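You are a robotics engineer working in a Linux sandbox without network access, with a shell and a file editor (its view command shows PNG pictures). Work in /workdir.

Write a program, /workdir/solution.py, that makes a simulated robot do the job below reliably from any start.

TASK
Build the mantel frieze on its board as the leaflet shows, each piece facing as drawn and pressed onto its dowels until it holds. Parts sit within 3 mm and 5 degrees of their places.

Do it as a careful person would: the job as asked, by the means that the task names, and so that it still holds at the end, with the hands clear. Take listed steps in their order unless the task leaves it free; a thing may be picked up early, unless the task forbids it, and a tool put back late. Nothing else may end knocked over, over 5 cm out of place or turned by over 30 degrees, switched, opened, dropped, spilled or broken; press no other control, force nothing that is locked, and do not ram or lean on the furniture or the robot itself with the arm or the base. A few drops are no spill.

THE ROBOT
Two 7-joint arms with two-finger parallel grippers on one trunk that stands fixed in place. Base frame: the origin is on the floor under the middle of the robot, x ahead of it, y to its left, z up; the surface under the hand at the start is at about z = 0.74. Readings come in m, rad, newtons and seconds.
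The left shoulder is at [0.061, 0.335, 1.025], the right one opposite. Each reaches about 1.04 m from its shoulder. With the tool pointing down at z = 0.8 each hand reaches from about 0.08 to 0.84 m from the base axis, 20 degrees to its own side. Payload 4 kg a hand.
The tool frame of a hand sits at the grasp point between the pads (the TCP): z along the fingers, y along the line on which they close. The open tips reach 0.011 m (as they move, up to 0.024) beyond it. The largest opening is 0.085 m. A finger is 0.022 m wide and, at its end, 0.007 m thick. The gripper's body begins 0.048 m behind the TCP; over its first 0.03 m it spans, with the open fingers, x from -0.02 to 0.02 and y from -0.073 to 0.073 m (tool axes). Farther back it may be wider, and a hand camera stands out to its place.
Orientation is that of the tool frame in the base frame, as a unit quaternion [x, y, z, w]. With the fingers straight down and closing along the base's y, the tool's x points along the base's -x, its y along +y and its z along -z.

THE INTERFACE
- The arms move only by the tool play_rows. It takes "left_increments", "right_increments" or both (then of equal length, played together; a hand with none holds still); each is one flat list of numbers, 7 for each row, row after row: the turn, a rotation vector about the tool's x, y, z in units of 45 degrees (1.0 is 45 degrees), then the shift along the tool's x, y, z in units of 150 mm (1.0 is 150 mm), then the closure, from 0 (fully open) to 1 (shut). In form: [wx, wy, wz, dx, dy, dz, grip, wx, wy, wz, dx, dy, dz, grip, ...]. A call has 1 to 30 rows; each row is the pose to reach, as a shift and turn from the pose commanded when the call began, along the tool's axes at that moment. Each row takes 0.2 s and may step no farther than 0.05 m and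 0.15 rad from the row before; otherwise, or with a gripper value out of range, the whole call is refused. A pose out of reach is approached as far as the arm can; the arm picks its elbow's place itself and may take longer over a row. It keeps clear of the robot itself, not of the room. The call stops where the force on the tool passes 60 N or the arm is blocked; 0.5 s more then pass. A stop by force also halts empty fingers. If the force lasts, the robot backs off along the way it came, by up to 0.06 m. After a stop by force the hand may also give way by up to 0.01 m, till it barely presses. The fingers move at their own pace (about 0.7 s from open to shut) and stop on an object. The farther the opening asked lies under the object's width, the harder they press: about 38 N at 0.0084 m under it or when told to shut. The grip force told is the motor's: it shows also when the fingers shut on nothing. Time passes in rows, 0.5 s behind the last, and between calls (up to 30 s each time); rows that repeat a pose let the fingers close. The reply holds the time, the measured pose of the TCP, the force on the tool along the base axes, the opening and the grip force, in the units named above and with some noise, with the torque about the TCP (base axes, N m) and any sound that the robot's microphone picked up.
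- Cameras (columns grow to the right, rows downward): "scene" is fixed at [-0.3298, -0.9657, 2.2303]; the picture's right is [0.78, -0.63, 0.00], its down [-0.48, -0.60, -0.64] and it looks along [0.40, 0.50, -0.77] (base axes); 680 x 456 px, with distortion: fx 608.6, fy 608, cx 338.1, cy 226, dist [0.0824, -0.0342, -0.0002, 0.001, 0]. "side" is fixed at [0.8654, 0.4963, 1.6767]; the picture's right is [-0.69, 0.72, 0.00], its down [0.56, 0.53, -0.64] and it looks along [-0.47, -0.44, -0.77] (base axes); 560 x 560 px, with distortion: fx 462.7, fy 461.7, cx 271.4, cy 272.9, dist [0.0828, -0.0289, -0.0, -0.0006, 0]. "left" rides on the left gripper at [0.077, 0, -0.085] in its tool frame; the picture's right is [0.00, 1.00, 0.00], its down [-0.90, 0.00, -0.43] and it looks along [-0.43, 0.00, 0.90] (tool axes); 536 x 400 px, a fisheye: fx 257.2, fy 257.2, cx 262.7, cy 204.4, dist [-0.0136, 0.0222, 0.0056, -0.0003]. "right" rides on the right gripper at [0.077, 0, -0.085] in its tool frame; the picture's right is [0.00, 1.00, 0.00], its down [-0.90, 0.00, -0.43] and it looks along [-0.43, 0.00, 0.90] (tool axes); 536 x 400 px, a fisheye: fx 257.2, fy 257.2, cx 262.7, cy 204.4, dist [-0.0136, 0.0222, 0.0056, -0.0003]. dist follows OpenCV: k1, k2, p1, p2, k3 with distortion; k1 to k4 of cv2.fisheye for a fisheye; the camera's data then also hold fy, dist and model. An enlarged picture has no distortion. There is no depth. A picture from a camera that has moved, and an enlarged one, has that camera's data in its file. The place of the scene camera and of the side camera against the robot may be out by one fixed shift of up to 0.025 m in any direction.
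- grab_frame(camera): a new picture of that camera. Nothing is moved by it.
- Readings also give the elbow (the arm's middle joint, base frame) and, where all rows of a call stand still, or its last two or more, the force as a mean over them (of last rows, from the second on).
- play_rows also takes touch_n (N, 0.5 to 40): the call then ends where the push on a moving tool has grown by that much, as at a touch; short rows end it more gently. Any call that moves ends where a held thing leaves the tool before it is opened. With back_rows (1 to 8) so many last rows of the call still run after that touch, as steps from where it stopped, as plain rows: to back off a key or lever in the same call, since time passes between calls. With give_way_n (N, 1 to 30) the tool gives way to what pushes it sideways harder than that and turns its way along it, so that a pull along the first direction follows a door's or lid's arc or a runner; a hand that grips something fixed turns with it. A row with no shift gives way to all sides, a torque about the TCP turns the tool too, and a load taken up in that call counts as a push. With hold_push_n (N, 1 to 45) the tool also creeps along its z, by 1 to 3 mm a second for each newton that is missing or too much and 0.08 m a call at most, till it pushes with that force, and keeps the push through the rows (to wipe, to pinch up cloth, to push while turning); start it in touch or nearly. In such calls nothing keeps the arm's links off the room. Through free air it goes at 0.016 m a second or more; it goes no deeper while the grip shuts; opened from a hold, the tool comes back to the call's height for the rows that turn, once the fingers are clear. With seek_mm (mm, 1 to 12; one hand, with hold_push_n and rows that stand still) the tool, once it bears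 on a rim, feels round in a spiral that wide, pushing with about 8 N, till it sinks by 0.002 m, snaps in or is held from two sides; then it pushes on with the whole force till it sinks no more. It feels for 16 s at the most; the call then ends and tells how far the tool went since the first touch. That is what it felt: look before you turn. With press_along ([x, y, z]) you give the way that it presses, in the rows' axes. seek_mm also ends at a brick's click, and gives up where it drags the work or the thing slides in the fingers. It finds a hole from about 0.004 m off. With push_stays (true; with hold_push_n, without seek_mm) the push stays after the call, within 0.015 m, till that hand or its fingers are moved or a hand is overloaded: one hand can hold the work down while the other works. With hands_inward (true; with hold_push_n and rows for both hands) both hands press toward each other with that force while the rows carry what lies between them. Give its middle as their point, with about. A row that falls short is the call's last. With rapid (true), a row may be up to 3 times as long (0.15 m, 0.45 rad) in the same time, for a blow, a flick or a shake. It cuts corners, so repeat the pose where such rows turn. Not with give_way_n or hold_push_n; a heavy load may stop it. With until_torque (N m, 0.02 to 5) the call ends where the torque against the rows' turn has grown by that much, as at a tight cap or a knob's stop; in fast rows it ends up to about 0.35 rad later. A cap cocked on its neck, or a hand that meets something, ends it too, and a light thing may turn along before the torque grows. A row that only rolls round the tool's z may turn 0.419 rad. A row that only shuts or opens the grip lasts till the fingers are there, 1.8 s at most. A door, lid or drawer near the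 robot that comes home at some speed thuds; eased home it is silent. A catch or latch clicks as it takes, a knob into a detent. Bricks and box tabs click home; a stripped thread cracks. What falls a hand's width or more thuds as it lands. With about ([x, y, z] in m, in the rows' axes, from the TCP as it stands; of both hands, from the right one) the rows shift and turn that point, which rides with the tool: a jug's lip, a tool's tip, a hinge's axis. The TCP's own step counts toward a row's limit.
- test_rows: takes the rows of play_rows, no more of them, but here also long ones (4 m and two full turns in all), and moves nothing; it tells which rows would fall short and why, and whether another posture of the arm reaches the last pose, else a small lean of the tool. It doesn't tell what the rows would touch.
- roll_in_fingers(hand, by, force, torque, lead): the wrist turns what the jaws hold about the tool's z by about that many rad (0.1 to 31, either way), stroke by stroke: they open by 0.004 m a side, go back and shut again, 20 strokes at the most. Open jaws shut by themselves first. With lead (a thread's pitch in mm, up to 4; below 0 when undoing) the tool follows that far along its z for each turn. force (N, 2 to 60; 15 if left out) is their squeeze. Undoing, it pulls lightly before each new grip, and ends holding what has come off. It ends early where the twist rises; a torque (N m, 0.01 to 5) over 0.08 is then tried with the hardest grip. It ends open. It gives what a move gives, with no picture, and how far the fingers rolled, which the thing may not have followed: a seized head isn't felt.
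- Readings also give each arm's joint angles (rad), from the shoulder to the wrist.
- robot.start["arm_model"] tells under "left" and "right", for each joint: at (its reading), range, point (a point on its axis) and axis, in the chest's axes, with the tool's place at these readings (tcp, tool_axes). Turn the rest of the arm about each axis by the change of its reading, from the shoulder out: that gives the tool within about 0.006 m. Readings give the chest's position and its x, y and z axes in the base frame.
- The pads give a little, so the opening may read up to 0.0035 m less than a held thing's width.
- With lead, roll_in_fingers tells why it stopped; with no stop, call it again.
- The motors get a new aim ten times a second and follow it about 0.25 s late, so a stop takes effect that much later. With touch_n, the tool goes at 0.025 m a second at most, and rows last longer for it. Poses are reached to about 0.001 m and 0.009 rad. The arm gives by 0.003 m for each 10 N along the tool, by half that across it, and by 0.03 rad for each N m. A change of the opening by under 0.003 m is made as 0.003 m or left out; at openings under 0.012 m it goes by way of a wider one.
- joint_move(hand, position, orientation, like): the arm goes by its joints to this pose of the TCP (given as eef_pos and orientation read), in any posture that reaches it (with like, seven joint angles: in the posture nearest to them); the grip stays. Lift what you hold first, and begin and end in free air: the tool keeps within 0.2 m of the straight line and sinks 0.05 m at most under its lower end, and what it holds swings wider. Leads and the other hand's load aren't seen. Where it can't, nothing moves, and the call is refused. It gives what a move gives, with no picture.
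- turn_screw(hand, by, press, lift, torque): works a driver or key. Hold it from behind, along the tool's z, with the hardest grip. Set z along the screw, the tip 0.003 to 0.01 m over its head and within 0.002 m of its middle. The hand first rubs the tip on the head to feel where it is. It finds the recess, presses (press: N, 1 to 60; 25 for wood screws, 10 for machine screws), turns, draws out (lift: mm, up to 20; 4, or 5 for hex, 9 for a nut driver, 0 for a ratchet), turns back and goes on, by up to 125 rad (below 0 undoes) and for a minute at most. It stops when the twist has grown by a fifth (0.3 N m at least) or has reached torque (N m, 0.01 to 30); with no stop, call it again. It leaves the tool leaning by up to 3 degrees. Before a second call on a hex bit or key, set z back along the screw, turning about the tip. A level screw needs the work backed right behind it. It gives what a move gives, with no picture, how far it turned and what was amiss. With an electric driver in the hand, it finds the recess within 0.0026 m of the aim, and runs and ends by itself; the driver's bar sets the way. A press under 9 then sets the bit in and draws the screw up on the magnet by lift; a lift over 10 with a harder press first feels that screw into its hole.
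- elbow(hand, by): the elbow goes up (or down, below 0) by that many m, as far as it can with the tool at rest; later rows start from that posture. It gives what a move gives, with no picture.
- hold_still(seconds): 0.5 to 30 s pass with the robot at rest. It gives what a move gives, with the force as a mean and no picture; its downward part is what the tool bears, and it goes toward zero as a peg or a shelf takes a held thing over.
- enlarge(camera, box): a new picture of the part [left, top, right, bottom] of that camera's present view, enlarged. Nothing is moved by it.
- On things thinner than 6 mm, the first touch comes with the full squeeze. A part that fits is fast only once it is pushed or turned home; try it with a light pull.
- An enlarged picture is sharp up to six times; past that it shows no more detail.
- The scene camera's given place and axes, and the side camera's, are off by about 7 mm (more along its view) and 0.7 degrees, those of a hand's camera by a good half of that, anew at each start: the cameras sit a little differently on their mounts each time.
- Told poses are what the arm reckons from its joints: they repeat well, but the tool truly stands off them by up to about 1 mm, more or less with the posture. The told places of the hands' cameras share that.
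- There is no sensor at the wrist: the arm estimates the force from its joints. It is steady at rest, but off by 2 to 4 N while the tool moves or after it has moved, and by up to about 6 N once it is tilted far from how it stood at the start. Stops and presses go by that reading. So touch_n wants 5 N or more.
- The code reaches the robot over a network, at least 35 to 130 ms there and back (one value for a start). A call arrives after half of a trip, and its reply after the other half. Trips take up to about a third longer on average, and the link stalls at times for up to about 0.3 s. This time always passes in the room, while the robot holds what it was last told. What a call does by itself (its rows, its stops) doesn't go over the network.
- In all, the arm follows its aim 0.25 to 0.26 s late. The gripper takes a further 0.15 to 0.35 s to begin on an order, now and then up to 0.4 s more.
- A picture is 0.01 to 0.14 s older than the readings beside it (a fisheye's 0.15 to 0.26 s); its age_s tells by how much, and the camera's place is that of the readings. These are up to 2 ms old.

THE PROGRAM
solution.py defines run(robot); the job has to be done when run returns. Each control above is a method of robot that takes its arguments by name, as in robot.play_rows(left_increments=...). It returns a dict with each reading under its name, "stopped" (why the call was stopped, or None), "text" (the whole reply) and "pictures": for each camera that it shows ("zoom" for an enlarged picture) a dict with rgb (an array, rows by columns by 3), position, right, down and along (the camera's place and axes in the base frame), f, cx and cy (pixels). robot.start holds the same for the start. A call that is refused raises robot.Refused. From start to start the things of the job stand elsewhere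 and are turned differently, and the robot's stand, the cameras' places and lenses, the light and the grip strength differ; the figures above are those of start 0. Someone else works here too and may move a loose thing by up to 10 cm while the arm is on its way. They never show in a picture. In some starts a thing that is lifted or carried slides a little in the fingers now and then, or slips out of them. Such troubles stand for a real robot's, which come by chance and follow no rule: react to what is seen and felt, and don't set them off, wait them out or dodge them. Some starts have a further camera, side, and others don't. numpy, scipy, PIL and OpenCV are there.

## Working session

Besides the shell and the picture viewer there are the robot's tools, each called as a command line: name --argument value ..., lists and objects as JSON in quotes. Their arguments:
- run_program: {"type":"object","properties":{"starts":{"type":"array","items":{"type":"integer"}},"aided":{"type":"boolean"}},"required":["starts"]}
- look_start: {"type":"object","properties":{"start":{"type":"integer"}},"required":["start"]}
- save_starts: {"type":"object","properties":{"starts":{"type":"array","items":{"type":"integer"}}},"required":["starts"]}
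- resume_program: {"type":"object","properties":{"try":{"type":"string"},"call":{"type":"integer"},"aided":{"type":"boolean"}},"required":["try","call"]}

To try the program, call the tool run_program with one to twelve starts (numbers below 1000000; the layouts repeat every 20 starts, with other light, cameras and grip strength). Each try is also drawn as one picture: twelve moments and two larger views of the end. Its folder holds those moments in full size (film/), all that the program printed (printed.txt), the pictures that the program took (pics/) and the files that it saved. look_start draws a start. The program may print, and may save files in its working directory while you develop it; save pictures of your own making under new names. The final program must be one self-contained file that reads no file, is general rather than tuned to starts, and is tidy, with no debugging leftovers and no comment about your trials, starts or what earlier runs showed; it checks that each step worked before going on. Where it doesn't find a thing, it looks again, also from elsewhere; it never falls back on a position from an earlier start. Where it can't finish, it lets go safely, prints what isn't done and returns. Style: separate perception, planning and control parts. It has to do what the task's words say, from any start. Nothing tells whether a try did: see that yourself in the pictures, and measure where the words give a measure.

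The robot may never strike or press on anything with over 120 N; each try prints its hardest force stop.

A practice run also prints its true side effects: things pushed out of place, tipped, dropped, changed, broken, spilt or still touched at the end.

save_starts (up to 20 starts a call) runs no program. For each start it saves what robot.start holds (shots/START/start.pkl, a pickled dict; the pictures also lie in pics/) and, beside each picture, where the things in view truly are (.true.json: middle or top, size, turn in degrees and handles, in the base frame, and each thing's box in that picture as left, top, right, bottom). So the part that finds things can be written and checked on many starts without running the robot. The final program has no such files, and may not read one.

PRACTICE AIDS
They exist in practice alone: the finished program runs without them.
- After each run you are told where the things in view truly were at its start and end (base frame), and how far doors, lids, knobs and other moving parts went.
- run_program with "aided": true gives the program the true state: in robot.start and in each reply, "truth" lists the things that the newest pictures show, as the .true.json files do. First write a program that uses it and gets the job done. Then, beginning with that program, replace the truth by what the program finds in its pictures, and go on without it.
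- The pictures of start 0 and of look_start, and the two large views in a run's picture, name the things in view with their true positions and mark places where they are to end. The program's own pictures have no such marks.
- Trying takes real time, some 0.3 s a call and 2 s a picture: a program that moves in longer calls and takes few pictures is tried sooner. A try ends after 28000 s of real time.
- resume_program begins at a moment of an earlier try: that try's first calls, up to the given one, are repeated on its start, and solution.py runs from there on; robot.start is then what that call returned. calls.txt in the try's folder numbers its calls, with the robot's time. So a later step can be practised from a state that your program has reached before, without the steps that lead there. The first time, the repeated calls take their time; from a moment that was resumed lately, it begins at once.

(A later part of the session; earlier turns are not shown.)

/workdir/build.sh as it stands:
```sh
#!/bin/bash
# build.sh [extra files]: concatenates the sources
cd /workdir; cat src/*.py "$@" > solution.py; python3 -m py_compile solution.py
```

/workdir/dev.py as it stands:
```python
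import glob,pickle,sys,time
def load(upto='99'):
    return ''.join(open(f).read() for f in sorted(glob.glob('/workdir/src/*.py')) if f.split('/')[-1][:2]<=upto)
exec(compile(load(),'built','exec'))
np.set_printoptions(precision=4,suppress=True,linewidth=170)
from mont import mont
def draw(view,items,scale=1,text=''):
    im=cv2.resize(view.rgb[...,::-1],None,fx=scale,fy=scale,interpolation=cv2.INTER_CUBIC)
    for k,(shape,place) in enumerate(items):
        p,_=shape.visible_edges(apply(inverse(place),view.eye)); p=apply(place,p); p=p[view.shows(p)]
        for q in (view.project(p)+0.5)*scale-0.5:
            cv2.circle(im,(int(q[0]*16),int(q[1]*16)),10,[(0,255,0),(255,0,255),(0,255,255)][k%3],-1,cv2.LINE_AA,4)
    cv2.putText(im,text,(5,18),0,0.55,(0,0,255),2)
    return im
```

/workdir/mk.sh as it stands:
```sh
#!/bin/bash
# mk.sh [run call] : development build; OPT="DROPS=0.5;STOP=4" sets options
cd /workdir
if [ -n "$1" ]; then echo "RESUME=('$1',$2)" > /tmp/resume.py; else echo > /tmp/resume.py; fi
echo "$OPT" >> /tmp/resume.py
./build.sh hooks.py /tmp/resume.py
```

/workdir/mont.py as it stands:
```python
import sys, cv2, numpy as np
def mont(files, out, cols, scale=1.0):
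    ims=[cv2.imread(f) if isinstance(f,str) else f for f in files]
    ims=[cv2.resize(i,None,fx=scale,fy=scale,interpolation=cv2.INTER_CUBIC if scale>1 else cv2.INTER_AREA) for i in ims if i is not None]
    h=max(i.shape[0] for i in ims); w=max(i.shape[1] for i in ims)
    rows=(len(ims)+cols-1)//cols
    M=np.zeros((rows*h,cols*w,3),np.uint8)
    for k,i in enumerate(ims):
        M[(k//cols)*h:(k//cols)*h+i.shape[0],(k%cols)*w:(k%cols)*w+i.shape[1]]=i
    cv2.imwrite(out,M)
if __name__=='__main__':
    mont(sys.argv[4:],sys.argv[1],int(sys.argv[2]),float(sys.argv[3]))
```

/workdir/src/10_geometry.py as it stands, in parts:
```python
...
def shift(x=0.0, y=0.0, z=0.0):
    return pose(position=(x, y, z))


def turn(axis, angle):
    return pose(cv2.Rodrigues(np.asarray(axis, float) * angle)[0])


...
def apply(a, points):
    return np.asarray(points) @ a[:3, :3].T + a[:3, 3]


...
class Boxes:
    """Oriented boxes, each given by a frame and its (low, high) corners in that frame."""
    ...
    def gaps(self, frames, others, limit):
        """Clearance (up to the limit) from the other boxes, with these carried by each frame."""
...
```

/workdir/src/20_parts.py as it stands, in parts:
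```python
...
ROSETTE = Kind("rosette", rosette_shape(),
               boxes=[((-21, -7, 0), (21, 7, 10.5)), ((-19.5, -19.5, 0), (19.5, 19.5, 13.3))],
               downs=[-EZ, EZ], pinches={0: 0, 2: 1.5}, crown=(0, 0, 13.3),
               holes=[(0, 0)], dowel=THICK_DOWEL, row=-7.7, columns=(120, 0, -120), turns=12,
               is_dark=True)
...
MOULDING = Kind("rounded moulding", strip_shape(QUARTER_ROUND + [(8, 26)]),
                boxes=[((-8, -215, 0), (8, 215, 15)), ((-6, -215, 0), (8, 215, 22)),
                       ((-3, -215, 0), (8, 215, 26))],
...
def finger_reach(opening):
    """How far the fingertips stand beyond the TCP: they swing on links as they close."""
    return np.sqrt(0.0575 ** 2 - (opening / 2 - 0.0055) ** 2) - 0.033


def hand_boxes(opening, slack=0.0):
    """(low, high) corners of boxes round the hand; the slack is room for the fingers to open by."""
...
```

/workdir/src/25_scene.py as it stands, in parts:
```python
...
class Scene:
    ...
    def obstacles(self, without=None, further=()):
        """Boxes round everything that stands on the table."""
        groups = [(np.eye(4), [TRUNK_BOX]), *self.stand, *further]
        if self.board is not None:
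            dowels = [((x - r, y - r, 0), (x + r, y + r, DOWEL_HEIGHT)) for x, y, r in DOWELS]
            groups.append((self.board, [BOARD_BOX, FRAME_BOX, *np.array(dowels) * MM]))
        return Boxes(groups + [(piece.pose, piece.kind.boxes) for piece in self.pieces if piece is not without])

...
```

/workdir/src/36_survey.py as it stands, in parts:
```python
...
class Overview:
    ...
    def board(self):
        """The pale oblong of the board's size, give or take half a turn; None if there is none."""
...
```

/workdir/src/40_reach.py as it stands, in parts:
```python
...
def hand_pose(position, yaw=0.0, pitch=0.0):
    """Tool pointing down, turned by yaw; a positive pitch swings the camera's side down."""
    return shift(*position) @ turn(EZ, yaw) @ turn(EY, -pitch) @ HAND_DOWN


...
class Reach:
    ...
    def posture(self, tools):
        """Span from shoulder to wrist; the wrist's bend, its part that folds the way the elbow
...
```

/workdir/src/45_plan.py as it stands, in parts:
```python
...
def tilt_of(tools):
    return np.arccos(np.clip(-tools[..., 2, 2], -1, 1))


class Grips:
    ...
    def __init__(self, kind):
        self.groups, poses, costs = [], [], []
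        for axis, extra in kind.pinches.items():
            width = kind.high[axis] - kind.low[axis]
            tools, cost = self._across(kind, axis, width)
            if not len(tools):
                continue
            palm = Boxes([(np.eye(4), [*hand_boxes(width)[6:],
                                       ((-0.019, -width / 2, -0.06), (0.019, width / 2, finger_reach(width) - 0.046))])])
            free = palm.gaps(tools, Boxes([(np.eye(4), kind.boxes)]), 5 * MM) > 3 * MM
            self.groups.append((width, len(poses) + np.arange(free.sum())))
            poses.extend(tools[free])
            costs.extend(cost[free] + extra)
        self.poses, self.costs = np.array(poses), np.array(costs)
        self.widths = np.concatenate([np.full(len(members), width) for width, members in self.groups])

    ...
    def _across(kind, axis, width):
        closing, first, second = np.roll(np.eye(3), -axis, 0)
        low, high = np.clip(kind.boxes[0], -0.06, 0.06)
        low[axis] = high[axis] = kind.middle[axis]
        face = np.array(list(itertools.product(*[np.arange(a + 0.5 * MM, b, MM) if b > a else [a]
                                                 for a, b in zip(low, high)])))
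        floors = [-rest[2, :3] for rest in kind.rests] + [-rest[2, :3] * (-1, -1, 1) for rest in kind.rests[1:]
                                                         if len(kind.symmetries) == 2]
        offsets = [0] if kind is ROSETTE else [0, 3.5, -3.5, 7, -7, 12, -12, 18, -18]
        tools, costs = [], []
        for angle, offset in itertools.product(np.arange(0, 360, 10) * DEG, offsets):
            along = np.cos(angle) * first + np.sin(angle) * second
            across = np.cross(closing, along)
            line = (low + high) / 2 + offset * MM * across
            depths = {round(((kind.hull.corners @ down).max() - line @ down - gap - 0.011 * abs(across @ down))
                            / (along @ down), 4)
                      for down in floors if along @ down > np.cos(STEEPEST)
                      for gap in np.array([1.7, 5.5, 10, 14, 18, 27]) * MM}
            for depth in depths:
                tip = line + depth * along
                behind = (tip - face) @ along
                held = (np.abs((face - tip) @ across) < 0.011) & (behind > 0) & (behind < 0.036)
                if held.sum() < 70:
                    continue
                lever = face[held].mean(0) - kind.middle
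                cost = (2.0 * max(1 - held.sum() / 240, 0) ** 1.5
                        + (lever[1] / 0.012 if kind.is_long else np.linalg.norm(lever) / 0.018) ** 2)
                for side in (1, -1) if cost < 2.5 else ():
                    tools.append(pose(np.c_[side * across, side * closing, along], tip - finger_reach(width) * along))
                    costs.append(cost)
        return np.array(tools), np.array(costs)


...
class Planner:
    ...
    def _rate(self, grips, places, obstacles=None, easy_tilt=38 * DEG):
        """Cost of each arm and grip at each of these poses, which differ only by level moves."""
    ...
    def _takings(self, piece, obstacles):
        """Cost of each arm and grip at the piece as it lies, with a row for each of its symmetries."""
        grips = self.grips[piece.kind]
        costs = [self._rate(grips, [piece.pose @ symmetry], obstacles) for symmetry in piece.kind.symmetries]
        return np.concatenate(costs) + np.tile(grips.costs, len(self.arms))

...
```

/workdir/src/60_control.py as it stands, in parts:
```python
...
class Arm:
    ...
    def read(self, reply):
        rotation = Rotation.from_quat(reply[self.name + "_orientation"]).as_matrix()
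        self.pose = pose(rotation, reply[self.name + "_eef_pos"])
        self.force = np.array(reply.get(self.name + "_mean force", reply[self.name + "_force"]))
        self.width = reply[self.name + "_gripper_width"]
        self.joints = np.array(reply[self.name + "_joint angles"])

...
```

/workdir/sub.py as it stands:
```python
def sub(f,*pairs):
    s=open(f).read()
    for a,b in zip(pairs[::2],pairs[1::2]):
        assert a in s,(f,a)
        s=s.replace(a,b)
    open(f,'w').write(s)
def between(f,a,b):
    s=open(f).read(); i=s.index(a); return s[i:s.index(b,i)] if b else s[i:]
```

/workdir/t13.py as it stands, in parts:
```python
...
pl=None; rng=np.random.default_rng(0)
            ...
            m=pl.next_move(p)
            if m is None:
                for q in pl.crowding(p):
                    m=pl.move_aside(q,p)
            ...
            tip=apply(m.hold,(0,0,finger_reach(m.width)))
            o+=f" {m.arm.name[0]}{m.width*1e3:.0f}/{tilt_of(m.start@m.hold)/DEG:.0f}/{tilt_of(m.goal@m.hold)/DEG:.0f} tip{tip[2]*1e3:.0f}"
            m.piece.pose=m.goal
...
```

```bash
cd /workdir; grep -h -A3 "MOVE \(corn\|round\|dark\)" runs/021_start12/printed.txt runs/021_start7/printed.txt | grep -E "MOVE|picked" | cut -c1-150; head -3 runs/021_start6/printed.txt | cut -c1-200; grep -h mount runs/0*_start*/printed.txt | awk '{print $12,$13}' | awk '{printf "%.0f,%.0f\n",$1/10,$2/10}' | sort | uniq -c | tr '\n' ' '
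cat > t14.py <<'E'
from dev import *
from rv import load_run,scene_from
st=pickle.load(open(f'shots/6/start.pkl','rb')); arms=[Arm(n,st) for n in('left','right')]
r=arms[0].reach; print(r.upper,r.fore,r.hand,r.shoulder,arms[1].reach.shoulder, st['arm_model']['left']['range'])
for x in (0.746,0.784):
  for dy in (0,0.02,0.05):
    o=''
    for t in range(0,70,10):
        T=shift(x,dy,0.80)@turn(EX,-t*DEG)@hand_pose((0,0,0),np.pi/2); 
        o+=f' {t}:'+' '.join(f'{v:.3f}' for v in r.posture(T)[:1])
    print(x,dy,o)
for s in range(20):
    st=pickle.load(open(f'shots/{s}/start.pkl','rb')); print(s,np.round(st['chest position'],3),end='; ')
E
python3 t14.py
```

```text
[271 539s 391] MOVE dark band left w14 tilt 0/0 to [ 0.51  -0.     0.757] slot q [-1.534  1.215 -0.836]
[278 551s 397]   picked w14.1 [ 1.2  1.8 -0.7]
[471 962s 1825] MOVE rounded moulding left w16 tilt 0/0 to [ 0.595 -0.     0.759] slot q [-1.365  1.157 -0.848]
[478 978s 1834]   picked w16.0 [ 1.2  0.9 -0.4]
[724 1478s 2167] MOVE cornice left w30 tilt 0/0 to [ 0.634 -0.     0.758] slot q [-0.974  0.703 -0.684]
[731 1492s 2173]   picked w30.1 [ 2.4  2.7 -4. ]
[284 574s 411] MOVE dark band left w14 tilt 0/0 to [ 0.459 -0.     0.758] slot q [-0.349  0.305  0.579]
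[293 596s 422]   picked w14.0 [ 1.   0.9 -0.1]
[454 950s 1810] MOVE rounded moulding left w16 tilt 0/0 to [0.544 0.001 0.758] slot q [-0.283  0.318  0.677]
[463 975s 1823]   picked w16.0 [-0.2  0.6  0.3]
[791 1727s 2339] MOVE cornice left w30 tilt 0/0 to [0.584 0.    0.758] slot q [-0.304  0.723  0.12 ]
[798 1741s 2345]   picked w30.0 [-0.8  0.2 -2.8]
[41 120s 66] mount 2.9 0.2 7.9 -0.0 0.2 0.4 board 709.0 0.1 757.4 0.0 -0.0 -0.1 rms 0.44 [17, 16, 16, 22, 20]
[56 159s 92] mount 4.5 -1.0 2.6 -0.1 0.1 0.1 board 709.0 -0.1 757.9 -0.0 0.0 0.0 rms 0.51 [17, 16, 16, 22, 21]
[56 159s 140] refresh [5, 3, 1, 4, 1, 4, 1] corn0(0.565,-0.023,2) 1.03, roun0(0.503,0.021,-1) 0.32, dark0(0.454,0.006,-3) 0.29, groo0(0.809,0.376,-76) 0.49, groo0(0.527,0.331,-49) 0.45, groo0(0.647,0.
      1 10,76       2 51,-0       2 51,5       5 56,-0       8 56,-5       3 56,0       2 56,5       2 61,-5       2 61,0       4 61,10       2 66,-5       2 66,10       3 71,-0       1 71,0       1 76,0 0.4207853861780136 0.31435790708462547 0.30950008077543684 [0.0588 0.3354 1.0246] [ 0.0619 -0.3348  1.0246] [[-3.05433, 3.05433], [-2.19911, 2.19911], [-3.05433, 3.05433], [0.03491, 2.53073], [-3.05433, 3.05433], [-2.04204, 2.04204], [-3.05433, 3.05433]]
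0.746 0  0:0.769 10:0.747 20:0.728 30:0.712 40:0.701 50:0.695 60:0.694
0.746 0.02  0:0.761 10:0.740 20:0.722 30:0.707 40:0.697 50:0.692 60:0.692
0.746 0.05  0:0.749 10:0.730 20:0.713 30:0.701 40:0.693 50:0.689 60:0.691
0.784 0  0:0.804 10:0.782 20:0.764 30:0.749 40:0.738 50:0.732 60:0.732
0.784 0.02  0:0.795 10:0.775 20:0.758 30:0.744 40:0.735 50:0.730 60:0.730
0.784 0.05  0:0.784 10:0.766 20:0.750 30:0.738 40:0.730 50:0.727 60:0.729
0 [0.    0.    1.025]; 1 [-0.    -0.     1.025]; 2 [-0.     0.     1.025]; 3 [0.    0.    1.025]; 4 [0.    0.    1.025]; 5 [ 0.    -0.     1.025]; 6 [-0.     0.     1.025]; 7 [0.    0.    1.025]; 8 [-0.    -0.     1.025]; 9 [-0.     0.     1.025]; 10 [ 0.    -0.     1.025]; 11 [0.    0.    1.025]; 12 [0.    0.    1.025]; 13 [0.    0.    1.025]; 14 [-0.    -0.     1.025]; 15 [0.    0.    1.025]; 16 [ 0.    -0.     1.025]; 17 [ 0.    -0.     1.025]; 18 [0.    0.    1.025]; 19 [ 0.    -0.     1.025]; 
```

```bash
cd /workdir; python3 - <<'E'
s=open('t13.py').read()
s=s.replace("            if m is None:\n                for q","""            if m is None and len(sys.argv)>2:
                g=pl.grips[k]; ob=sc.obstacles(p); end=sc.board@k.slots[0]
                tk=pl._takings(p,ob).min(0); a=pl._rate(g,[end])[0]; b=pl._rate(g,[end],ob)[0]
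                print(k.name,len(g.poses),'take',np.isfinite(tk).sum(),'reach',np.isfinite(a).sum(),'free',np.isfinite(b).sum(), sorted(set(np.round(tilt_of(g.poses)/DEG))))
                for c in np.flatnonzero(np.isfinite(a))[:30]:
                    ai,gi=divmod(c,len(g.poses)); T=end@g.poses[gi]; hb=hand_boxes(g.widths[gi],FINGER_SLACK)
                    print(ai,f'{tilt_of(T)/DEG:.0f}',T[:3,0].round(1),apply(g.poses[gi],(0,0,finger_reach(g.widths[gi]))).round(3),f'{a[c]:.1f} {b[c]:.1f} {tk[c]:.1f}',np.array(arms[ai].reach.posture(T)).round(3),[int(1e3*Boxes([(np.eye(4),[h])]).gaps(T[None],ob,0.009)[0]) for h in hb])
            if m is None:
                for q""")
open('t13.py','w').write(s)
E
python3 t13.py "[6]" 1 | cut -c1-200 | head -50
```

```text
rounded moulding 970 take 180 reach 154 free 0 [np.float64(0.0), np.float64(10.0), np.float64(20.0), np.float64(30.0), np.float64(40.0), np.float64(90.0)]
0 40 [ 0.   0.8 -0.6] [0.    0.001 0.009] 1.3 inf inf [ 0.698  1.126  0.795 -1.506] [2, 2, 7, -2, 9, 8, 9, 9, 9, 9, 9, 9]
0 40 [-0.  -0.8  0.6] [0.    0.001 0.009] 1.3 inf inf [0.698 1.126 0.795 1.635] [2, 2, -2, 7, 8, 9, 9, 9, 9, 9, 9, 9]
0 40 [ 0.   0.8 -0.6] [0.    0.004 0.013] 1.3 inf inf [ 0.697  1.131  0.797 -1.505] [5, 3, 9, -2, 9, 9, 9, 9, 9, 9, 9, 9]
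0 40 [-0.  -0.8  0.6] [0.    0.004 0.013] 1.3 inf inf [0.697 1.131 0.797 1.636] [3, 5, -2, 9, 9, 9, 9, 9, 9, 9, 9, 9]
0 40 [ 0.   0.8 -0.6] [0.    0.006 0.009] 1.3 inf inf [ 0.697  1.127  0.795 -1.499] [2, 2, 7, -2, 9, 8, 9, 9, 9, 9, 9, 9]
0 40 [-0.  -0.8  0.6] [0.    0.006 0.009] 1.3 inf inf [0.697 1.127 0.795 1.642] [2, 2, -2, 7, 8, 9, 9, 9, 9, 9, 9, 9]
0 40 [ 0.   0.8 -0.6] [ 0.    -0.004  0.009] 1.3 inf inf [ 0.699  1.126  0.795 -1.513] [2, 2, 7, -2, 9, 8, 9, 9, 9, 9, 9, 9]
0 40 [-0.  -0.8  0.6] [ 0.    -0.004  0.009] 1.3 inf inf [0.699 1.126 0.795 1.628] [2, 2, -2, 7, 8, 9, 9, 9, 9, 9, 9, 9]
0 40 [ 0.   0.8 -0.6] [ 0.    -0.     0.013] 1.3 inf inf [ 0.698  1.13   0.797 -1.512] [5, 3, 9, -2, 9, 9, 9, 9, 9, 9, 9, 9]
0 40 [-0.  -0.8  0.6] [ 0.    -0.     0.013] 1.3 inf inf [0.698 1.13  0.797 1.629] [3, 5, -2, 9, 9, 9, 9, 9, 9, 9, 9, 9]
0 40 [ 0.   0.8 -0.6] [0.    0.01  0.009] 1.3 inf inf [ 0.696  1.128  0.795 -1.493] [2, 2, 7, -2, 9, 8, 9, 9, 9, 9, 9, 9]
0 40 [-0.  -0.8  0.6] [0.    0.01  0.009] 1.3 inf inf [0.696 1.128 0.795 1.649] [2, 2, -2, 7, 8, 9, 9, 9, 9, 9, 9, 9]
0 40 [ 0.   0.8 -0.6] [ 0.    -0.008  0.009] 1.4 inf inf [ 0.699  1.125  0.796 -1.52 ] [2, 2, 7, -3, 9, 9, 9, 9, 9, 9, 9, 9]
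0 40 [-0.  -0.8  0.6] [ 0.    -0.008  0.009] 1.4 inf inf [0.699 1.125 0.796 1.621] [2, 2, -3, 7, 9, 9, 9, 9, 9, 9, 9, 9]
0 40 [ 0.   0.8 -0.6] [ 0.    -0.005  0.013] 1.3 inf inf [ 0.699  1.129  0.798 -1.519] [5, 3, 9, -2, 9, 9, 9, 9, 9, 9, 9, 9]
0 40 [-0.  -0.8  0.6] [ 0.    -0.005  0.013] 1.3 inf inf [0.699 1.129 0.798 1.622] [3, 5, -2, 9, 9, 9, 9, 9, 9, 9, 9, 9]
0 40 [ 0.   0.8 -0.6] [ 0.    -0.015  0.009] 1.4 inf inf [ 0.701  1.125  0.796 -1.531] [2, 2, 7, -3, 9, 9, 9, 9, 9, 9, 9, 9]
0 40 [-0.  -0.8  0.6] [ 0.    -0.015  0.009] 1.4 inf inf [0.701 1.125 0.796 1.611] [2, 2, -3, 7, 9, 9, 9, 9, 9, 9, 9, 9]
0 40 [ 0.   0.8 -0.6] [ 0.    -0.011  0.013] 1.4 inf inf [ 0.7    1.129  0.798 -1.529] [5, 3, 9, -2, 9, 9, 9, 9, 9, 9, 9, 9]
0 40 [-0.  -0.8  0.6] [ 0.    -0.011  0.013] 1.4 inf inf [0.7   1.129 0.798 1.612] [3, 5, -2, 9, 9, 9, 9, 9, 9, 9, 9, 9]
0 40 [ 0.   0.8 -0.6] [ 0.    -0.022  0.009] 1.4 inf inf [ 0.702  1.125  0.797 -1.543] [2, 2, 7, -2, 9, 9, 9, 9, 9, 9, 9, 9]
0 40 [-0.  -0.8  0.6] [ 0.    -0.022  0.009] 1.4 inf inf [0.702 1.125 0.797 1.598] [2, 2, -2, 7, 9, 9, 9, 9, 9, 9, 9, 9]
0 40 [ 0.   0.8 -0.6] [ 0.    -0.019  0.013] 1.4 inf inf [ 0.702  1.129  0.799 -1.542] [5, 3, 9, -2, 9, 9, 9, 9, 9, 9, 9, 9]
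0 40 [-0.  -0.8  0.6] [ 0.    -0.019  0.013] 1.4 inf inf [0.702 1.129 0.799 1.6  ] [3, 5, -2, 9, 9, 9, 9, 9, 9, 9, 9, 9]
0 30 [ 0.   0.9 -0.5] [0.    0.002 0.011] 1.1 inf inf [ 0.708  1.19   0.892 -1.692] [5, 3, 9, -1, 9, 9, 9, 9, 9, 9, 9, 9]
0 30 [-0.  -0.9  0.5] [0.    0.002 0.011] 1.1 inf inf [0.708 1.19  0.892 1.449] [3, 5, -1, 9, 9, 9, 9, 9, 9, 9, 9, 9]
0 30 [ 0.   0.9 -0.5] [ 0.    -0.     0.007] 1.1 inf inf [ 0.708  1.186  0.89  -1.693] [2, 2, 8, -2, 9, 9, 9, 9, 9, 9, 9, 9]
0 30 [-0.  -0.9  0.5] [ 0.    -0.     0.007] 1.1 inf inf [0.708 1.186 0.89  1.449] [2, 2, -2, 8, 9, 9, 9, 9, 9, 9, 9, 9]
0 30 [ 0.   0.9 -0.5] [0.    0.004 0.007] 1.1 inf inf [ 0.707  1.184  0.889 -1.686] [2, 2, 8, -2, 9, 9, 9, 9, 9, 9, 9, 9]
0 30 [-0.  -0.9  0.5] [0.    0.004 0.007] 1.1 inf inf [0.707 1.184 0.889 1.455] [2, 2, -2, 8, 9, 9, 9, 9, 9, 9, 9, 9]
rounded moulding 970 take 550 reach 154 free 0 [np.float64(0.0), np.float64(10.0), np.float64(20.0), np.float64(30.0), np.float64(40.0), np.float64(90.0)]
0 40 [ 0.   0.8 -0.6] [0.    0.001 0.009] 1.3 inf 2.3 [ 0.698  1.126  0.795 -1.506] [2, 2, 7, -2, 9, 8, 9, 9, 9, 9, 9, 9]
0 40 [-0.  -0.8  0.6] [0.    0.001 0.009] 1.3 inf 2.3 [0.698 1.126 0.795 1.635] [2, 2, -2, 7, 8, 9, 9, 9, 9, 9, 9, 9]
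0 40 [ 0.   0.8 -0.6] [0.    0.004 0.013] 1.3 inf 3.5 [ 0.697  1.131  0.797 -1.505] [5, 3, 9, -2, 9, 9, 9, 9, 9, 9, 9, 9]
0 40 [-0.  -0.8  0.6] [0.    0.004 0.013] 1.3 inf 3.5 [0.697 1.131 0.797 1.636] [3, 5, -2, 9, 9, 9, 9, 9, 9, 9, 9, 9]
0 40 [ 0.   0.8 -0.6] [0.    0.006 0.009] 1.3 inf 2.9 [ 0.697  1.127  0.795 -1.499] [2, 2, 7, -2, 9, 8, 9, 9, 9, 9, 9, 9]
0 40 [-0.  -0.8  0.6] [0.    0.006 0.009] 1.3 inf 2.9 [0.697 1.127 0.795 1.642] [2, 2, -2, 7, 8, 9, 9, 9, 9, 9, 9, 9]
0 40 [ 0.   0.8 -0.6] [ 0.    -0.004  0.009] 1.3 inf 1.9 [ 0.699  1.126  0.795 -1.513] [2, 2, 7, -2, 9, 8, 9, 9, 9, 9, 9, 9]
0 40 [-0.  -0.8  0.6] [ 0.    -0.004  0.009] 1.3 inf 1.9 [0.699 1.126 0.795 1.628] [2, 2, -2, 7, 8, 9, 9, 9, 9, 9, 9, 9]
0 40 [ 0.   0.8 -0.6] [ 0.    -0.     0.013] 1.3 inf 2.9 [ 0.698  1.13   0.797 -1.512] [5, 3, 9, -2, 9, 9, 9, 9, 9, 9, 9, 9]
0 40 [-0.  -0.8  0.6] [ 0.    -0.     0.013] 1.3 inf 2.9 [0.698 1.13  0.797 1.629] [3, 5, -2, 9, 9, 9, 9, 9, 9, 9, 9, 9]
0 40 [ 0.   0.8 -0.6] [0.    0.01  0.009] 1.3 inf 3.8 [ 0.696  1.128  0.795 -1.493] [2, 2, 7, -2, 9, 8, 9, 9, 9, 9, 9, 9]
0 40 [-0.  -0.8  0.6] [0.    0.01  0.009] 1.3 inf 3.8 [0.696 1.128 0.795 1.649] [2, 2, -2, 7, 8, 9, 9, 9, 9, 9, 9, 9]
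0 40 [ 0.   0.8 -0.6] [ 0.    -0.008  0.009] 1.4 inf 1.9 [ 0.699  1.125  0.796 -1.52 ] [2, 2, 7, -3, 9, 9, 9, 9, 9, 9, 9, 9]
0 40 [-0.  -0.8  0.6] [ 0.    -0.008  0.009] 1.4 inf 1.9 [0.699 1.125 0.796 1.621] [2, 2, -3, 7, 9, 9, 9, 9, 9, 9, 9, 9]
0 40 [ 0.   0.8 -0.6] [ 0.    -0.005  0.013] 1.3 inf 2.6 [ 0.699  1.129  0.798 -1.519] [5, 3, 9, -2, 9, 9, 9, 9, 9, 9, 9, 9]
0 40 [-0.  -0.8  0.6] [ 0.    -0.005  0.013] 1.3 inf 2.6 [0.699 1.129 0.798 1.622] [3, 5, -2, 9, 9, 9, 9, 9, 9, 9, 9, 9]
0 40 [ 0.   0.8 -0.6] [ 0.    -0.015  0.009] 1.4 inf 2.3 [ 0.701  1.125  0.796 -1.531] [2, 2, 7, -3, 9, 9, 9, 9, 9, 9, 9, 9]
0 40 [-0.  -0.8  0.6] [ 0.    -0.015  0.009] 1.4 inf 2.3 [0.701 1.125 0.796 1.611] [2, 2, -3, 7, 9, 9, 9, 9, 9, 9, 9, 9]
```

```bash
cd /workdir; python3 - <<'E'
from sub import *
f='src/45_plan.py'
sub(f,'''        offsets = [0] if kind is ROSETTE else [0, 3.5, -3.5, 7, -7, 12, -12, 18, -18]
''','''        angles, gaps = np.arange(0, 360, 10), [1.7, 5.5, 10, 18, 27]        # gaps: under the fingertips
        offsets = [0] if kind is ROSETTE else [0, 3.5, -3.5, 7, -7, 12, -12, 18, -18]
        if kind.is_long:
            angles, gaps, offsets = np.arange(0, 360, 7.5), gaps + [8.7, 14, 29], [0, 6, -6, 12, -12, 19, -19, 27, -27]
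''','itertools.product(np.arange(0, 360, 10) * DEG, offsets)','itertools.product(angles * DEG, offsets)',
'for gap in np.array([1.7, 5.5, 10, 14, 18, 27]) * MM}','for gap in np.array(gaps) * MM}',
'lever[1] / 0.012 if','lever[1] / 0.016 if','finger_reach(width) - 0.046','finger_reach(width) - (0.052 if width < 0.035 else 0.046)')
sub('src/20_parts.py','((-8, -215, 0), (8, 215, 15)), ((-6','((-8, -215, 0), (8, 215, 17.5)), ((-6.5')
E
sed -i 's/tip{tip\[2\]\*1e3:.0f}"/tip{tip[2]*1e3:.0f} y{tip[1]*1e3:.0f} s{m.arm.reach.posture(m.goal@m.hold)[0]:.3f}"/' t13.py
python3 t13.py "[6,8,10,11,17,9,0]" 1 | cut -c1-250 | head -50
```

```text
6 b0.71 gaps 34 44 | dark r14/0/0 tip10 y-0 s0.689 P0 | roun r16/23/23 tip13 y5 s0.717 P16 | corn r30/45/45 tip35 y11 s0.730 P24 0s
8 b0.66 gaps 27 33 | dark l14/0/0 tip10 y-0 s0.600 P0 | roun l16/0/0 tip10 y0 s0.680 P0 | corn l30/8/7 tip28 y1 s0.704 P8 0s
10 b0.66 gaps 31 41 | dark r14/0/0 tip10 y-0 s0.604 P0 | roun r16/0/0 tip9 y-0 s0.684 P0 | corn r30/7/8 tip28 y-1 s0.708 P8 0s
11 b0.61 gaps 15 31 | dark l14/0/0 tip18 y0 s0.609 P0 | roun l16/0/0 tip10 y0 s0.681 P0 | corn r30/7/8 tip28 y-1 s0.695 P8 0s
17 b0.66 gaps 36 30 | dark l14/0/0 tip10 y-0 s0.649 P0 | roun r16/0/0 tip10 y0 s0.724 P8 | corn l30/15/15 tip30 y-3 s0.726 P16 0s
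rounded moulding 1512 take 0 reach 898 free 374 [np.float64(0.0), np.float64(7.0), np.float64(8.0), np.float64(15.0), np.float64(22.0), np.float64(23.0), np.float64(30.0), np.float64(38.0), np.float64(45.0), np.float64(52.0), np.float64(90.0)]
0 52 [-0.  -0.6  0.8] [0.    0.007 0.014] 1.9 inf inf [0.54  0.858 0.432 2.346] [3, 5, -2, 9, 5, 9, 9, 9, 9, 9, 9, 9]
0 52 [-0.  -0.6  0.8] [0.    0.001 0.017] 1.9 inf inf [0.54  0.855 0.428 2.338] [3, 9, 0, 9, 8, 9, 9, 9, 9, 9, 9, 9]
0 52 [-0.  -0.6  0.8] [ 0.    -0.003  0.014] 2.0 inf inf [0.54  0.848 0.421 2.342] [3, 5, -2, 9, 5, 9, 9, 9, 9, 9, 9, 9]
0 52 [-0.  -0.6  0.8] [ 0.    -0.008  0.017] 2.0 inf inf [0.54  0.845 0.417 2.334] [3, 9, 0, 9, 8, 9, 9, 9, 9, 9, 9, 9]
0 52 [-0.  -0.6  0.8] [ 0.    -0.013  0.014] 2.0 inf inf [0.541 0.839 0.409 2.338] [3, 5, -2, 9, 8, 9, 9, 9, 9, 9, 9, 9]
0 52 [-0.  -0.6  0.8] [ 0.    -0.02   0.017] 2.0 inf inf [0.541 0.833 0.404 2.329] [3, 9, 0, 9, 9, 9, 9, 9, 9, 9, 9, 9]
0 52 [-0.  -0.6  0.8] [ 0.    -0.024  0.014] 2.0 inf inf [0.541 0.827 0.397 2.333] [4, 5, -2, 9, 8, 9, 9, 9, 9, 9, 9, 9]
0 45 [-0.  -0.7  0.7] [0.    0.001 0.009] 1.4 inf inf [0.54  0.764 0.467 2.172] [2, 2, -2, 7, 5, 9, 9, 9, 9, 9, 9, 9]
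0 45 [-0.  -0.7  0.7] [0.    0.005 0.013] 1.4 inf inf [0.539 0.771 0.474 2.167] [3, 5, -2, 9, 9, 9, 9, 9, 9, 9, 9, 9]
0 45 [-0.  -0.7  0.7] [0.    0.009 0.009] 1.4 inf inf [0.539 0.772 0.474 2.178] [2, 2, -2, 7, 5, 9, 9, 9, 9, 9, 9, 9]
0 45 [-0.  -0.7  0.7] [0.    0.013 0.013] 1.4 1.5 inf [0.539 0.78  0.482 2.173] [4, 5, 2, 9, 9, 9, 9, 9, 9, 9, 9, 9]
0 45 [-0.  -0.7  0.7] [ 0.    -0.001  0.016] 1.4 inf inf [0.54  0.77  0.473 2.156] [3, 9, 0, 9, 9, 9, 9, 9, 9, 9, 9, 9]
0 45 [-0.  -0.7  0.7] [ 0.    -0.008  0.009] 1.4 inf inf [0.541 0.756 0.459 2.164] [2, 2, -3, 7, 6, 9, 9, 9, 9, 9, 9, 9]
0 45 [-0.  -0.7  0.7] [ 0.    -0.004  0.013] 1.4 inf inf [0.54  0.764 0.467 2.16 ] [3, 5, -2, 9, 9, 9, 9, 9, 9, 9, 9, 9]
0 45 [-0.  -0.7  0.7] [ 0.    -0.016  0.009] 1.4 inf inf [0.542 0.749 0.452 2.157] [2, 2, -3, 7, 9, 9, 9, 9, 9, 9, 9, 9]
0 45 [-0.  -0.7  0.7] [ 0.    -0.012  0.013] 1.4 inf inf [0.541 0.756 0.459 2.152] [3, 5, -2, 9, 9, 9, 9, 9, 9, 9, 9, 9]
0 45 [-0.  -0.7  0.7] [ 0.    -0.022  0.013] 1.4 inf inf [0.542 0.747 0.451 2.143] [3, 5, -2, 9, 9, 9, 9, 9, 9, 9, 9, 9]
0 45 [-0.  -0.7  0.7] [ 0.    -0.026  0.009] 1.4 inf inf [0.543 0.74  0.444 2.148] [2, 2, -2, 7, 9, 9, 9, 9, 9, 9, 9, 9]
0 37 [ 0.   0.8 -0.6] [ 0.    -0.     0.008] 1.0 inf inf [ 0.544  0.707  0.52  -1.194] [2, 2, 7, -2, 9, 9, 9, 9, 9, 9, 9, 9]
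0 37 [-0.  -0.8  0.6] [ 0.    -0.     0.008] 1.0 inf inf [0.544 0.707 0.52  1.947] [2, 2, -2, 7, 9, 9, 9, 9, 9, 9, 9, 9]
0 37 [ 0.   0.8 -0.6] [0.    0.005 0.015] 1.0 inf inf [ 0.543  0.72   0.532 -1.201] [9, 3, 9, 0, 9, 9, 9, 9, 9, 9, 9, 9]
0 37 [-0.  -0.8  0.6] [0.    0.005 0.015] 1.0 inf inf [0.543 0.72  0.532 1.94 ] [3, 9, 0, 9, 9, 9, 9, 9, 9, 9, 9, 9]
0 37 [ 0.   0.8 -0.6] [0.    0.003 0.012] 1.0 inf inf [ 0.543  0.714  0.526 -1.198] [5, 3, 9, -2, 9, 9, 9, 9, 9, 9, 9, 9]
0 37 [-0.  -0.8  0.6] [0.    0.003 0.012] 1.0 inf inf [0.543 0.714 0.526 1.944] [3, 5, -2, 9, 9, 9, 9, 9, 9, 9, 9, 9]
0 37 [ 0.   0.8 -0.6] [0.    0.01  0.012] 1.0 inf inf [ 0.542  0.72   0.531 -1.188] [5, 3, 9, 0, 9, 9, 9, 9, 9, 9, 9, 9]
0 37 [-0.  -0.8  0.6] [0.    0.01  0.012] 1.0 inf inf [0.542 0.72  0.531 1.954] [3, 5, 0, 9, 9, 9, 9, 9, 9, 9, 9, 9]
0 37 [ 0.   0.8 -0.6] [0.    0.007 0.008] 1.0 inf inf [ 0.542  0.713  0.525 -1.184] [2, 2, 7, -2, 9, 9, 9, 9, 9, 9, 9, 9]
0 37 [-0.  -0.8  0.6] [0.    0.007 0.008] 1.0 inf inf [0.542 0.713 0.525 1.957] [2, 2, -2, 7, 9, 9, 9, 9, 9, 9, 9, 9]
0 37 [ 0.   0.8 -0.6] [ 0.    -0.005  0.012] 1.0 inf inf [ 0.544  0.709  0.522 -1.208] [5, 3, 9, -2, 9, 9, 9, 9, 9, 9, 9, 9]
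0 37 [-0.  -0.8  0.6] [ 0.    -0.005  0.012] 1.0 inf inf [0.544 0.709 0.522 1.933] [3, 5, -2, 9, 9, 9, 9, 9, 9, 9, 9, 9]
9 b0.56 gaps 34 19 | dark r14/0/0 tip10 y-0 s0.597 P0 | roun ASIDE corn [0.18 0.4 ] 60 l30/0/0 tip27 y0 s0.565 l16/0/0 tip9 y-0 s0.613 P0 | corn l30/0/0 tip27 y0 s0.649 P0 2s
0 b0.56 gaps 35 33 | dark l14/0/0 tip10 y-0 s0.597 P0 | roun l16/0/0 tip10 y0 s0.664 P0 | corn r30/0/0 tip27 y0 s0.650 P0 0s
```

```bash
cd /workdir; for r in runs/01[6-9]* runs/02[01]*; do n=$(grep -c picked $r/printed.txt); echo "$r picks $n"; grep -B3 -E "SETBACK.*(slipped|does not lie)" $r/printed.txt | grep -v "^--" | grep -v -E "checkpoint|refresh|MOVE|track" | cut -c1-170 | head -12; done
```

```text
runs/016_start0 picks 14
runs/017_start0 picks 12
runs/017_start1 picks 1
runs/018_start0 picks 7
runs/018_start2 picks 9
runs/018_start3 picks 7
runs/018_start4 picks 22
runs/018_start5 picks 6
runs/018_start6 picks 10
runs/019_start5 picks 0
runs/020_start1 picks 10
runs/020_start5 picks 10
[155 344s 157]   picked w70.0 [ 0.2  0.3 -0.9]
[156 347s 160]    ! stopped in row 10 (left hand): the held thing left the tool; the commanded pose is now the measured one thud
[156 347s 160] SETBACK the grooved block slipped out of the fingers
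runs/021_start10 picks 8
runs/021_start11 picks 7
runs/021_start12 picks 24
runs/021_start13 picks 12
runs/021_start6 picks 8
runs/021_start7 picks 23
runs/021_start8 picks 10
[368 678s 1211]   picked w47.9 [ 0.6 -0.7 -1.3]
[369 680s 1212]    ! stopped in row 6 (right hand): the held thing left the tool; the commanded pose is now the measured one None
[369 680s 1212] SETBACK the toothed strip slipped out of the fingers
runs/021_start9 picks 13
[243 544s 381]   picked w41.6 [ 0.2  1.2 -0.1]
[244 547s 382]    ! stopped in row 8 (left hand): the held thing left the tool; the commanded pose is now the measured one None
[244 547s 382] SETBACK the rosette slipped out of the fingers
```

```bash
cd /workdir; ./mk.sh
```

```text
(no output)
```

run_program --starts '[6,9,13]'

```text
start 6: the program ran to its end; ended at 1493 s after 802 calls; force stops 0; side effects: none; picture: runs/023_start6/film.png
truly, at the start (base frame, m): grooved block middle [0.528, 0.33, 0.748], turned -139.0 degrees; grooved block middle [0.648, 0.505, 0.748], turned 135.0 degrees; grooved block middle [0.809, 0.377, 0.748], turned -166.0 degrees; grooved block middle [0.705, 0.317, 0.748], turned 173.0 degrees; round rosette middle [0.619, 0.293, 0.747], turned -11.0 degrees; round rosette middle [0.811, 0.468, 0.747], turned 114.0 degrees; round rosette middle [0.547, 0.467, 0.747], turned -111.0 degrees; dark flat band middle [0.454, 0.006, 0.751], turned -93.0 degrees; toothed strip middle [0.507, -0.426, 0.748], turned -173.0 degrees; toothed strip middle [0.876, -0.381, 0.748], turned -19.0 degrees; toothed strip middle [0.699, -0.305, 0.748], turned 57.0 degrees; toothed strip middle [0.478, -0.381, 0.748], turned -169.0 degrees; rounded moulding middle [0.503, 0.021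, 0.753], turned -91.0 degrees; tall block middle [0.619, -0.394, 0.747], turned 152.0 degrees; tall block middle [0.832, -0.287, 0.747], turned -102.0 degrees; tall block middle [0.495, -0.313, 0.747], turned -9.0 degrees
truly, at the end (base frame, m): grooved block middle [0.702, 0.179, 0.767], turned -90.0 degrees; grooved block middle [0.701, -0.181, 0.767], turned -90.0 degrees; grooved block middle [0.701, -0.061, 0.767], turned -90.0 degrees; grooved block middle [0.701, 0.059, 0.767], turned -90.0 degrees; round rosette middle [0.701, 0.119, 0.765], turned 16.0 degrees; round rosette middle [0.701, -0.121, 0.765], turned 58.0 degrees; round rosette middle [0.701, -0.001, 0.765], turned -136.0 degrees; dark flat band middle [0.659, -0.001, 0.769], turned 90.0 degrees; toothed strip middle [0.64, -0.181, 0.766], turned -90.0 degrees; toothed strip middle [0.64, 0.179, 0.766], turned -90.0 degrees; toothed strip middle [0.64, 0.059, 0.766], turned -90.0 degrees; toothed strip middle [0.64, -0.061, 0.766], turned -90.0 degrees; rounded moulding middle [0.745, -0.001, 0.771], turned -90.0 degrees; tall block middle [0.761, -0.061, 0.775], turned -90.0 degrees; tall block middle [0.761, 0.059, 0.775], turned -90.0 degrees; tall block middle [0.761, -0.181, 0.775], turned 90.0 degrees
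                                                                                                                                                                                                                                                                                                                                                                                                                                                                                                                                                                                                                                                                                                                                                                                                                                                                                                                                                                                                                                                                                                                                                                                                                                                                                                                                                                                                                                                                                                                                                                                                                                                                                                                                                                                                                                                                                                                                                                                                                                                                                                                                                                                                                                                                                                                                                                                                                                                                                                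   
[802 1493s 696] 392 MB END 18 hold; [(534, 'redo 0')] slides [] stuck [230, 261, 529, 594, 639]

start 9: the program ran to its end; ended at 2030 s after 949 calls; force stops 0; side effects: none; picture: runs/023_start9/film.png
truly, at the start (base frame, m): grooved block middle [0.595, 0.34, 0.748], turned 112.0 degrees; grooved block middle [0.583, 0.433, 0.748], turned 143.0 degrees; grooved block middle [0.413, 0.421, 0.748], turned -8.0 degrees; grooved block middle [0.689, 0.473, 0.748], turned -14.0 degrees; round rosette middle [0.333, 0.374, 0.747], turned -123.0 degrees; round rosette middle [0.438, 0.547, 0.747], turned 95.0 degrees; round rosette middle [0.333, 0.551, 0.747], turned 125.0 degrees; dark flat band middle [0.329, 0.05, 0.751], turned -88.0 degrees; toothed strip middle [0.404, -0.35, 0.748], turned 116.0 degrees; toothed strip middle [0.62, -0.365, 0.748], turned -88.0 degrees; toothed strip middle [0.505, -0.342, 0.748], turned 119.0 degrees; toothed strip middle [0.306, -0.304, 0.748], turned 22.0 degrees; rounded moulding middle [0.378, 0.066, 0.753], turned -90.0 degrees; tall block middle [0.444, -0.248, 0.747], turned -90.0 degrees; tall block middle [0.636, -0.264, 0.747], turned 90.0 degrees; tall block middle [0.351, -0.23, 0.747], turned 72.0 degrees
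truly, at the end (base frame, m): grooved block middle [0.551, -0.13, 0.767], turned -90.0 degrees; grooved block middle [0.552, 0.11, 0.767], turned -90.0 degrees; grooved block middle [0.552, 0.23, 0.767], turned -90.0 degrees; grooved block middle [0.552, -0.01, 0.767], turned -90.0 degrees; round rosette middle [0.551, -0.07, 0.765], turned -33.0 degrees; round rosette middle [0.552, 0.17, 0.765], turned 126.0 degrees; round rosette middle [0.552, 0.05, 0.765], turned 132.0 degrees; dark flat band middle [0.509, 0.05, 0.769], turned -90.0 degrees; toothed strip middle [0.49, 0.11, 0.766], turned -90.0 degrees; toothed strip middle [0.49, -0.13, 0.766], turned -90.0 degrees; toothed strip middle [0.49, -0.01, 0.766], turned -90.0 degrees; toothed strip middle [0.49, 0.23, 0.766], turned -90.0 degrees; rounded moulding middle [0.595, 0.049, 0.771], turned -90.0 degrees; tall block middle [0.611, -0.011, 0.775], turned -90.0 degrees; tall block middle [0.611, 0.109, 0.775], turned 90.0 degrees; tall block middle [0.611, 0.229, 0.775], turned 90.0 degrees
                                                                                                                                                                                                                                                                                                                                                                                                                                                                                                                                                                                                                                                                                                                                                                                                                                                                                                                                                                                                                                                                                                                                                                                                                                                                                                                                                                               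                                                                                                                                                                                                                                                                                                                                                                                                                                                                                                                                                                                                                                                                                                                                                                        
[949 2030s 942] 400 MB END 18 hold; [(503, 'rounded moulding slipped out'), (515, 'there is no way to bring rounded moulding to its place'), (529, 'there is no way to bring rounded moulding to its place'), (543, 'there is no way to bring rounded moulding to its place'), (568, 'rounded moulding slipped out'), (773, 'tall block does not lie in fingers as it should')] slides [239, 773, 882] stuck [238, 387, 418, 446, 665, 827]

start 13: the program ran to its end; ended at 1438 s after 772 calls; force stops 0; side effects: none; picture: runs/023_start13/film.png
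truly, at the start (base frame, m): grooved block middle [0.428, 0.442, 0.748], turned 136.0 degrees; grooved block middle [0.805, 0.234, 0.748], turned 103.0 degrees; grooved block middle [0.609, 0.426, 0.748], turned 30.0 degrees; grooved block middle [0.614, 0.254, 0.748], turned 1.0 degrees; round rosette middle [0.447, 0.258, 0.747], turned 58.0 degrees; round rosette middle [0.419, 0.345, 0.747], turned 113.0 degrees; round rosette middle [0.519, 0.349, 0.747], turned 128.0 degrees; dark flat band middle [0.353, -0.074, 0.751], turned -87.0 degrees; toothed strip middle [0.376, -0.503, 0.748], turned -139.0 degrees; toothed strip middle [0.613, -0.467, 0.748], turned 66.0 degrees; toothed strip middle [0.714, -0.39, 0.748], turned 108.0 degrees; toothed strip middle [0.491, -0.362, 0.748], turned 130.0 degrees; rounded moulding middle [0.415, -0.053, 0.753], turned -88.0 degrees; tall block middle [0.571, -0.364, 0.747], turned -78.0 degrees; tall block middle [0.371, -0.387, 0.747], turned 97.0 degrees; tall block middle [0.801, -0.298, 0.747], turned 115.0 degrees
truly, at the end (base frame, m): grooved block middle [0.602, -0.111, 0.767], turned -90.0 degrees; grooved block middle [0.602, -0.231, 0.767], turned -90.0 degrees; grooved block middle [0.602, 0.009, 0.767], turned -90.0 degrees; grooved block middle [0.602, 0.129, 0.767], turned -90.0 degrees; round rosette middle [0.602, 0.069, 0.765], turned 90.0 degrees; round rosette middle [0.602, -0.051, 0.765], turned 112.0 degrees; round rosette middle [0.602, -0.171, 0.765], turned 161.0 degrees; dark flat band middle [0.559, -0.051, 0.769], turned -90.0 degrees; toothed strip middle [0.54, -0.231, 0.766], turned -90.0 degrees; toothed strip middle [0.54, 0.009, 0.766], turned -90.0 degrees; toothed strip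 middle [0.54, -0.111, 0.766], turned -90.0 degrees; toothed strip middle [0.54, 0.129, 0.766], turned -90.0 degrees; rounded moulding middle [0.646, -0.051, 0.771], turned -90.0 degrees; tall block middle [0.661, -0.231, 0.775], turned -90.0 degrees; tall block middle [0.661, -0.111, 0.775], turned 90.0 degrees; tall block middle [0.661, 0.129, 0.775], turned -90.0 degrees
                                                                                                                                                                                                                                                                                                                                                                                                                                                                                                                                                                                                                                                                                                                                                                                                                                                                                                                                                                                                                                                                                                                                                                                                                                                                                                                                                                                                                                                                                                                                                                                                                                                                                                                                                                                                                                                                                                                                                                                                                                                                                                       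                                                                                                                                                                                                                                                                                                                                                                    
[772 1438s 664] 385 MB END 18 hold; [(87, 'grooved block is not where it was')] slides [520, 579, 641, 701] stuck [724]
```

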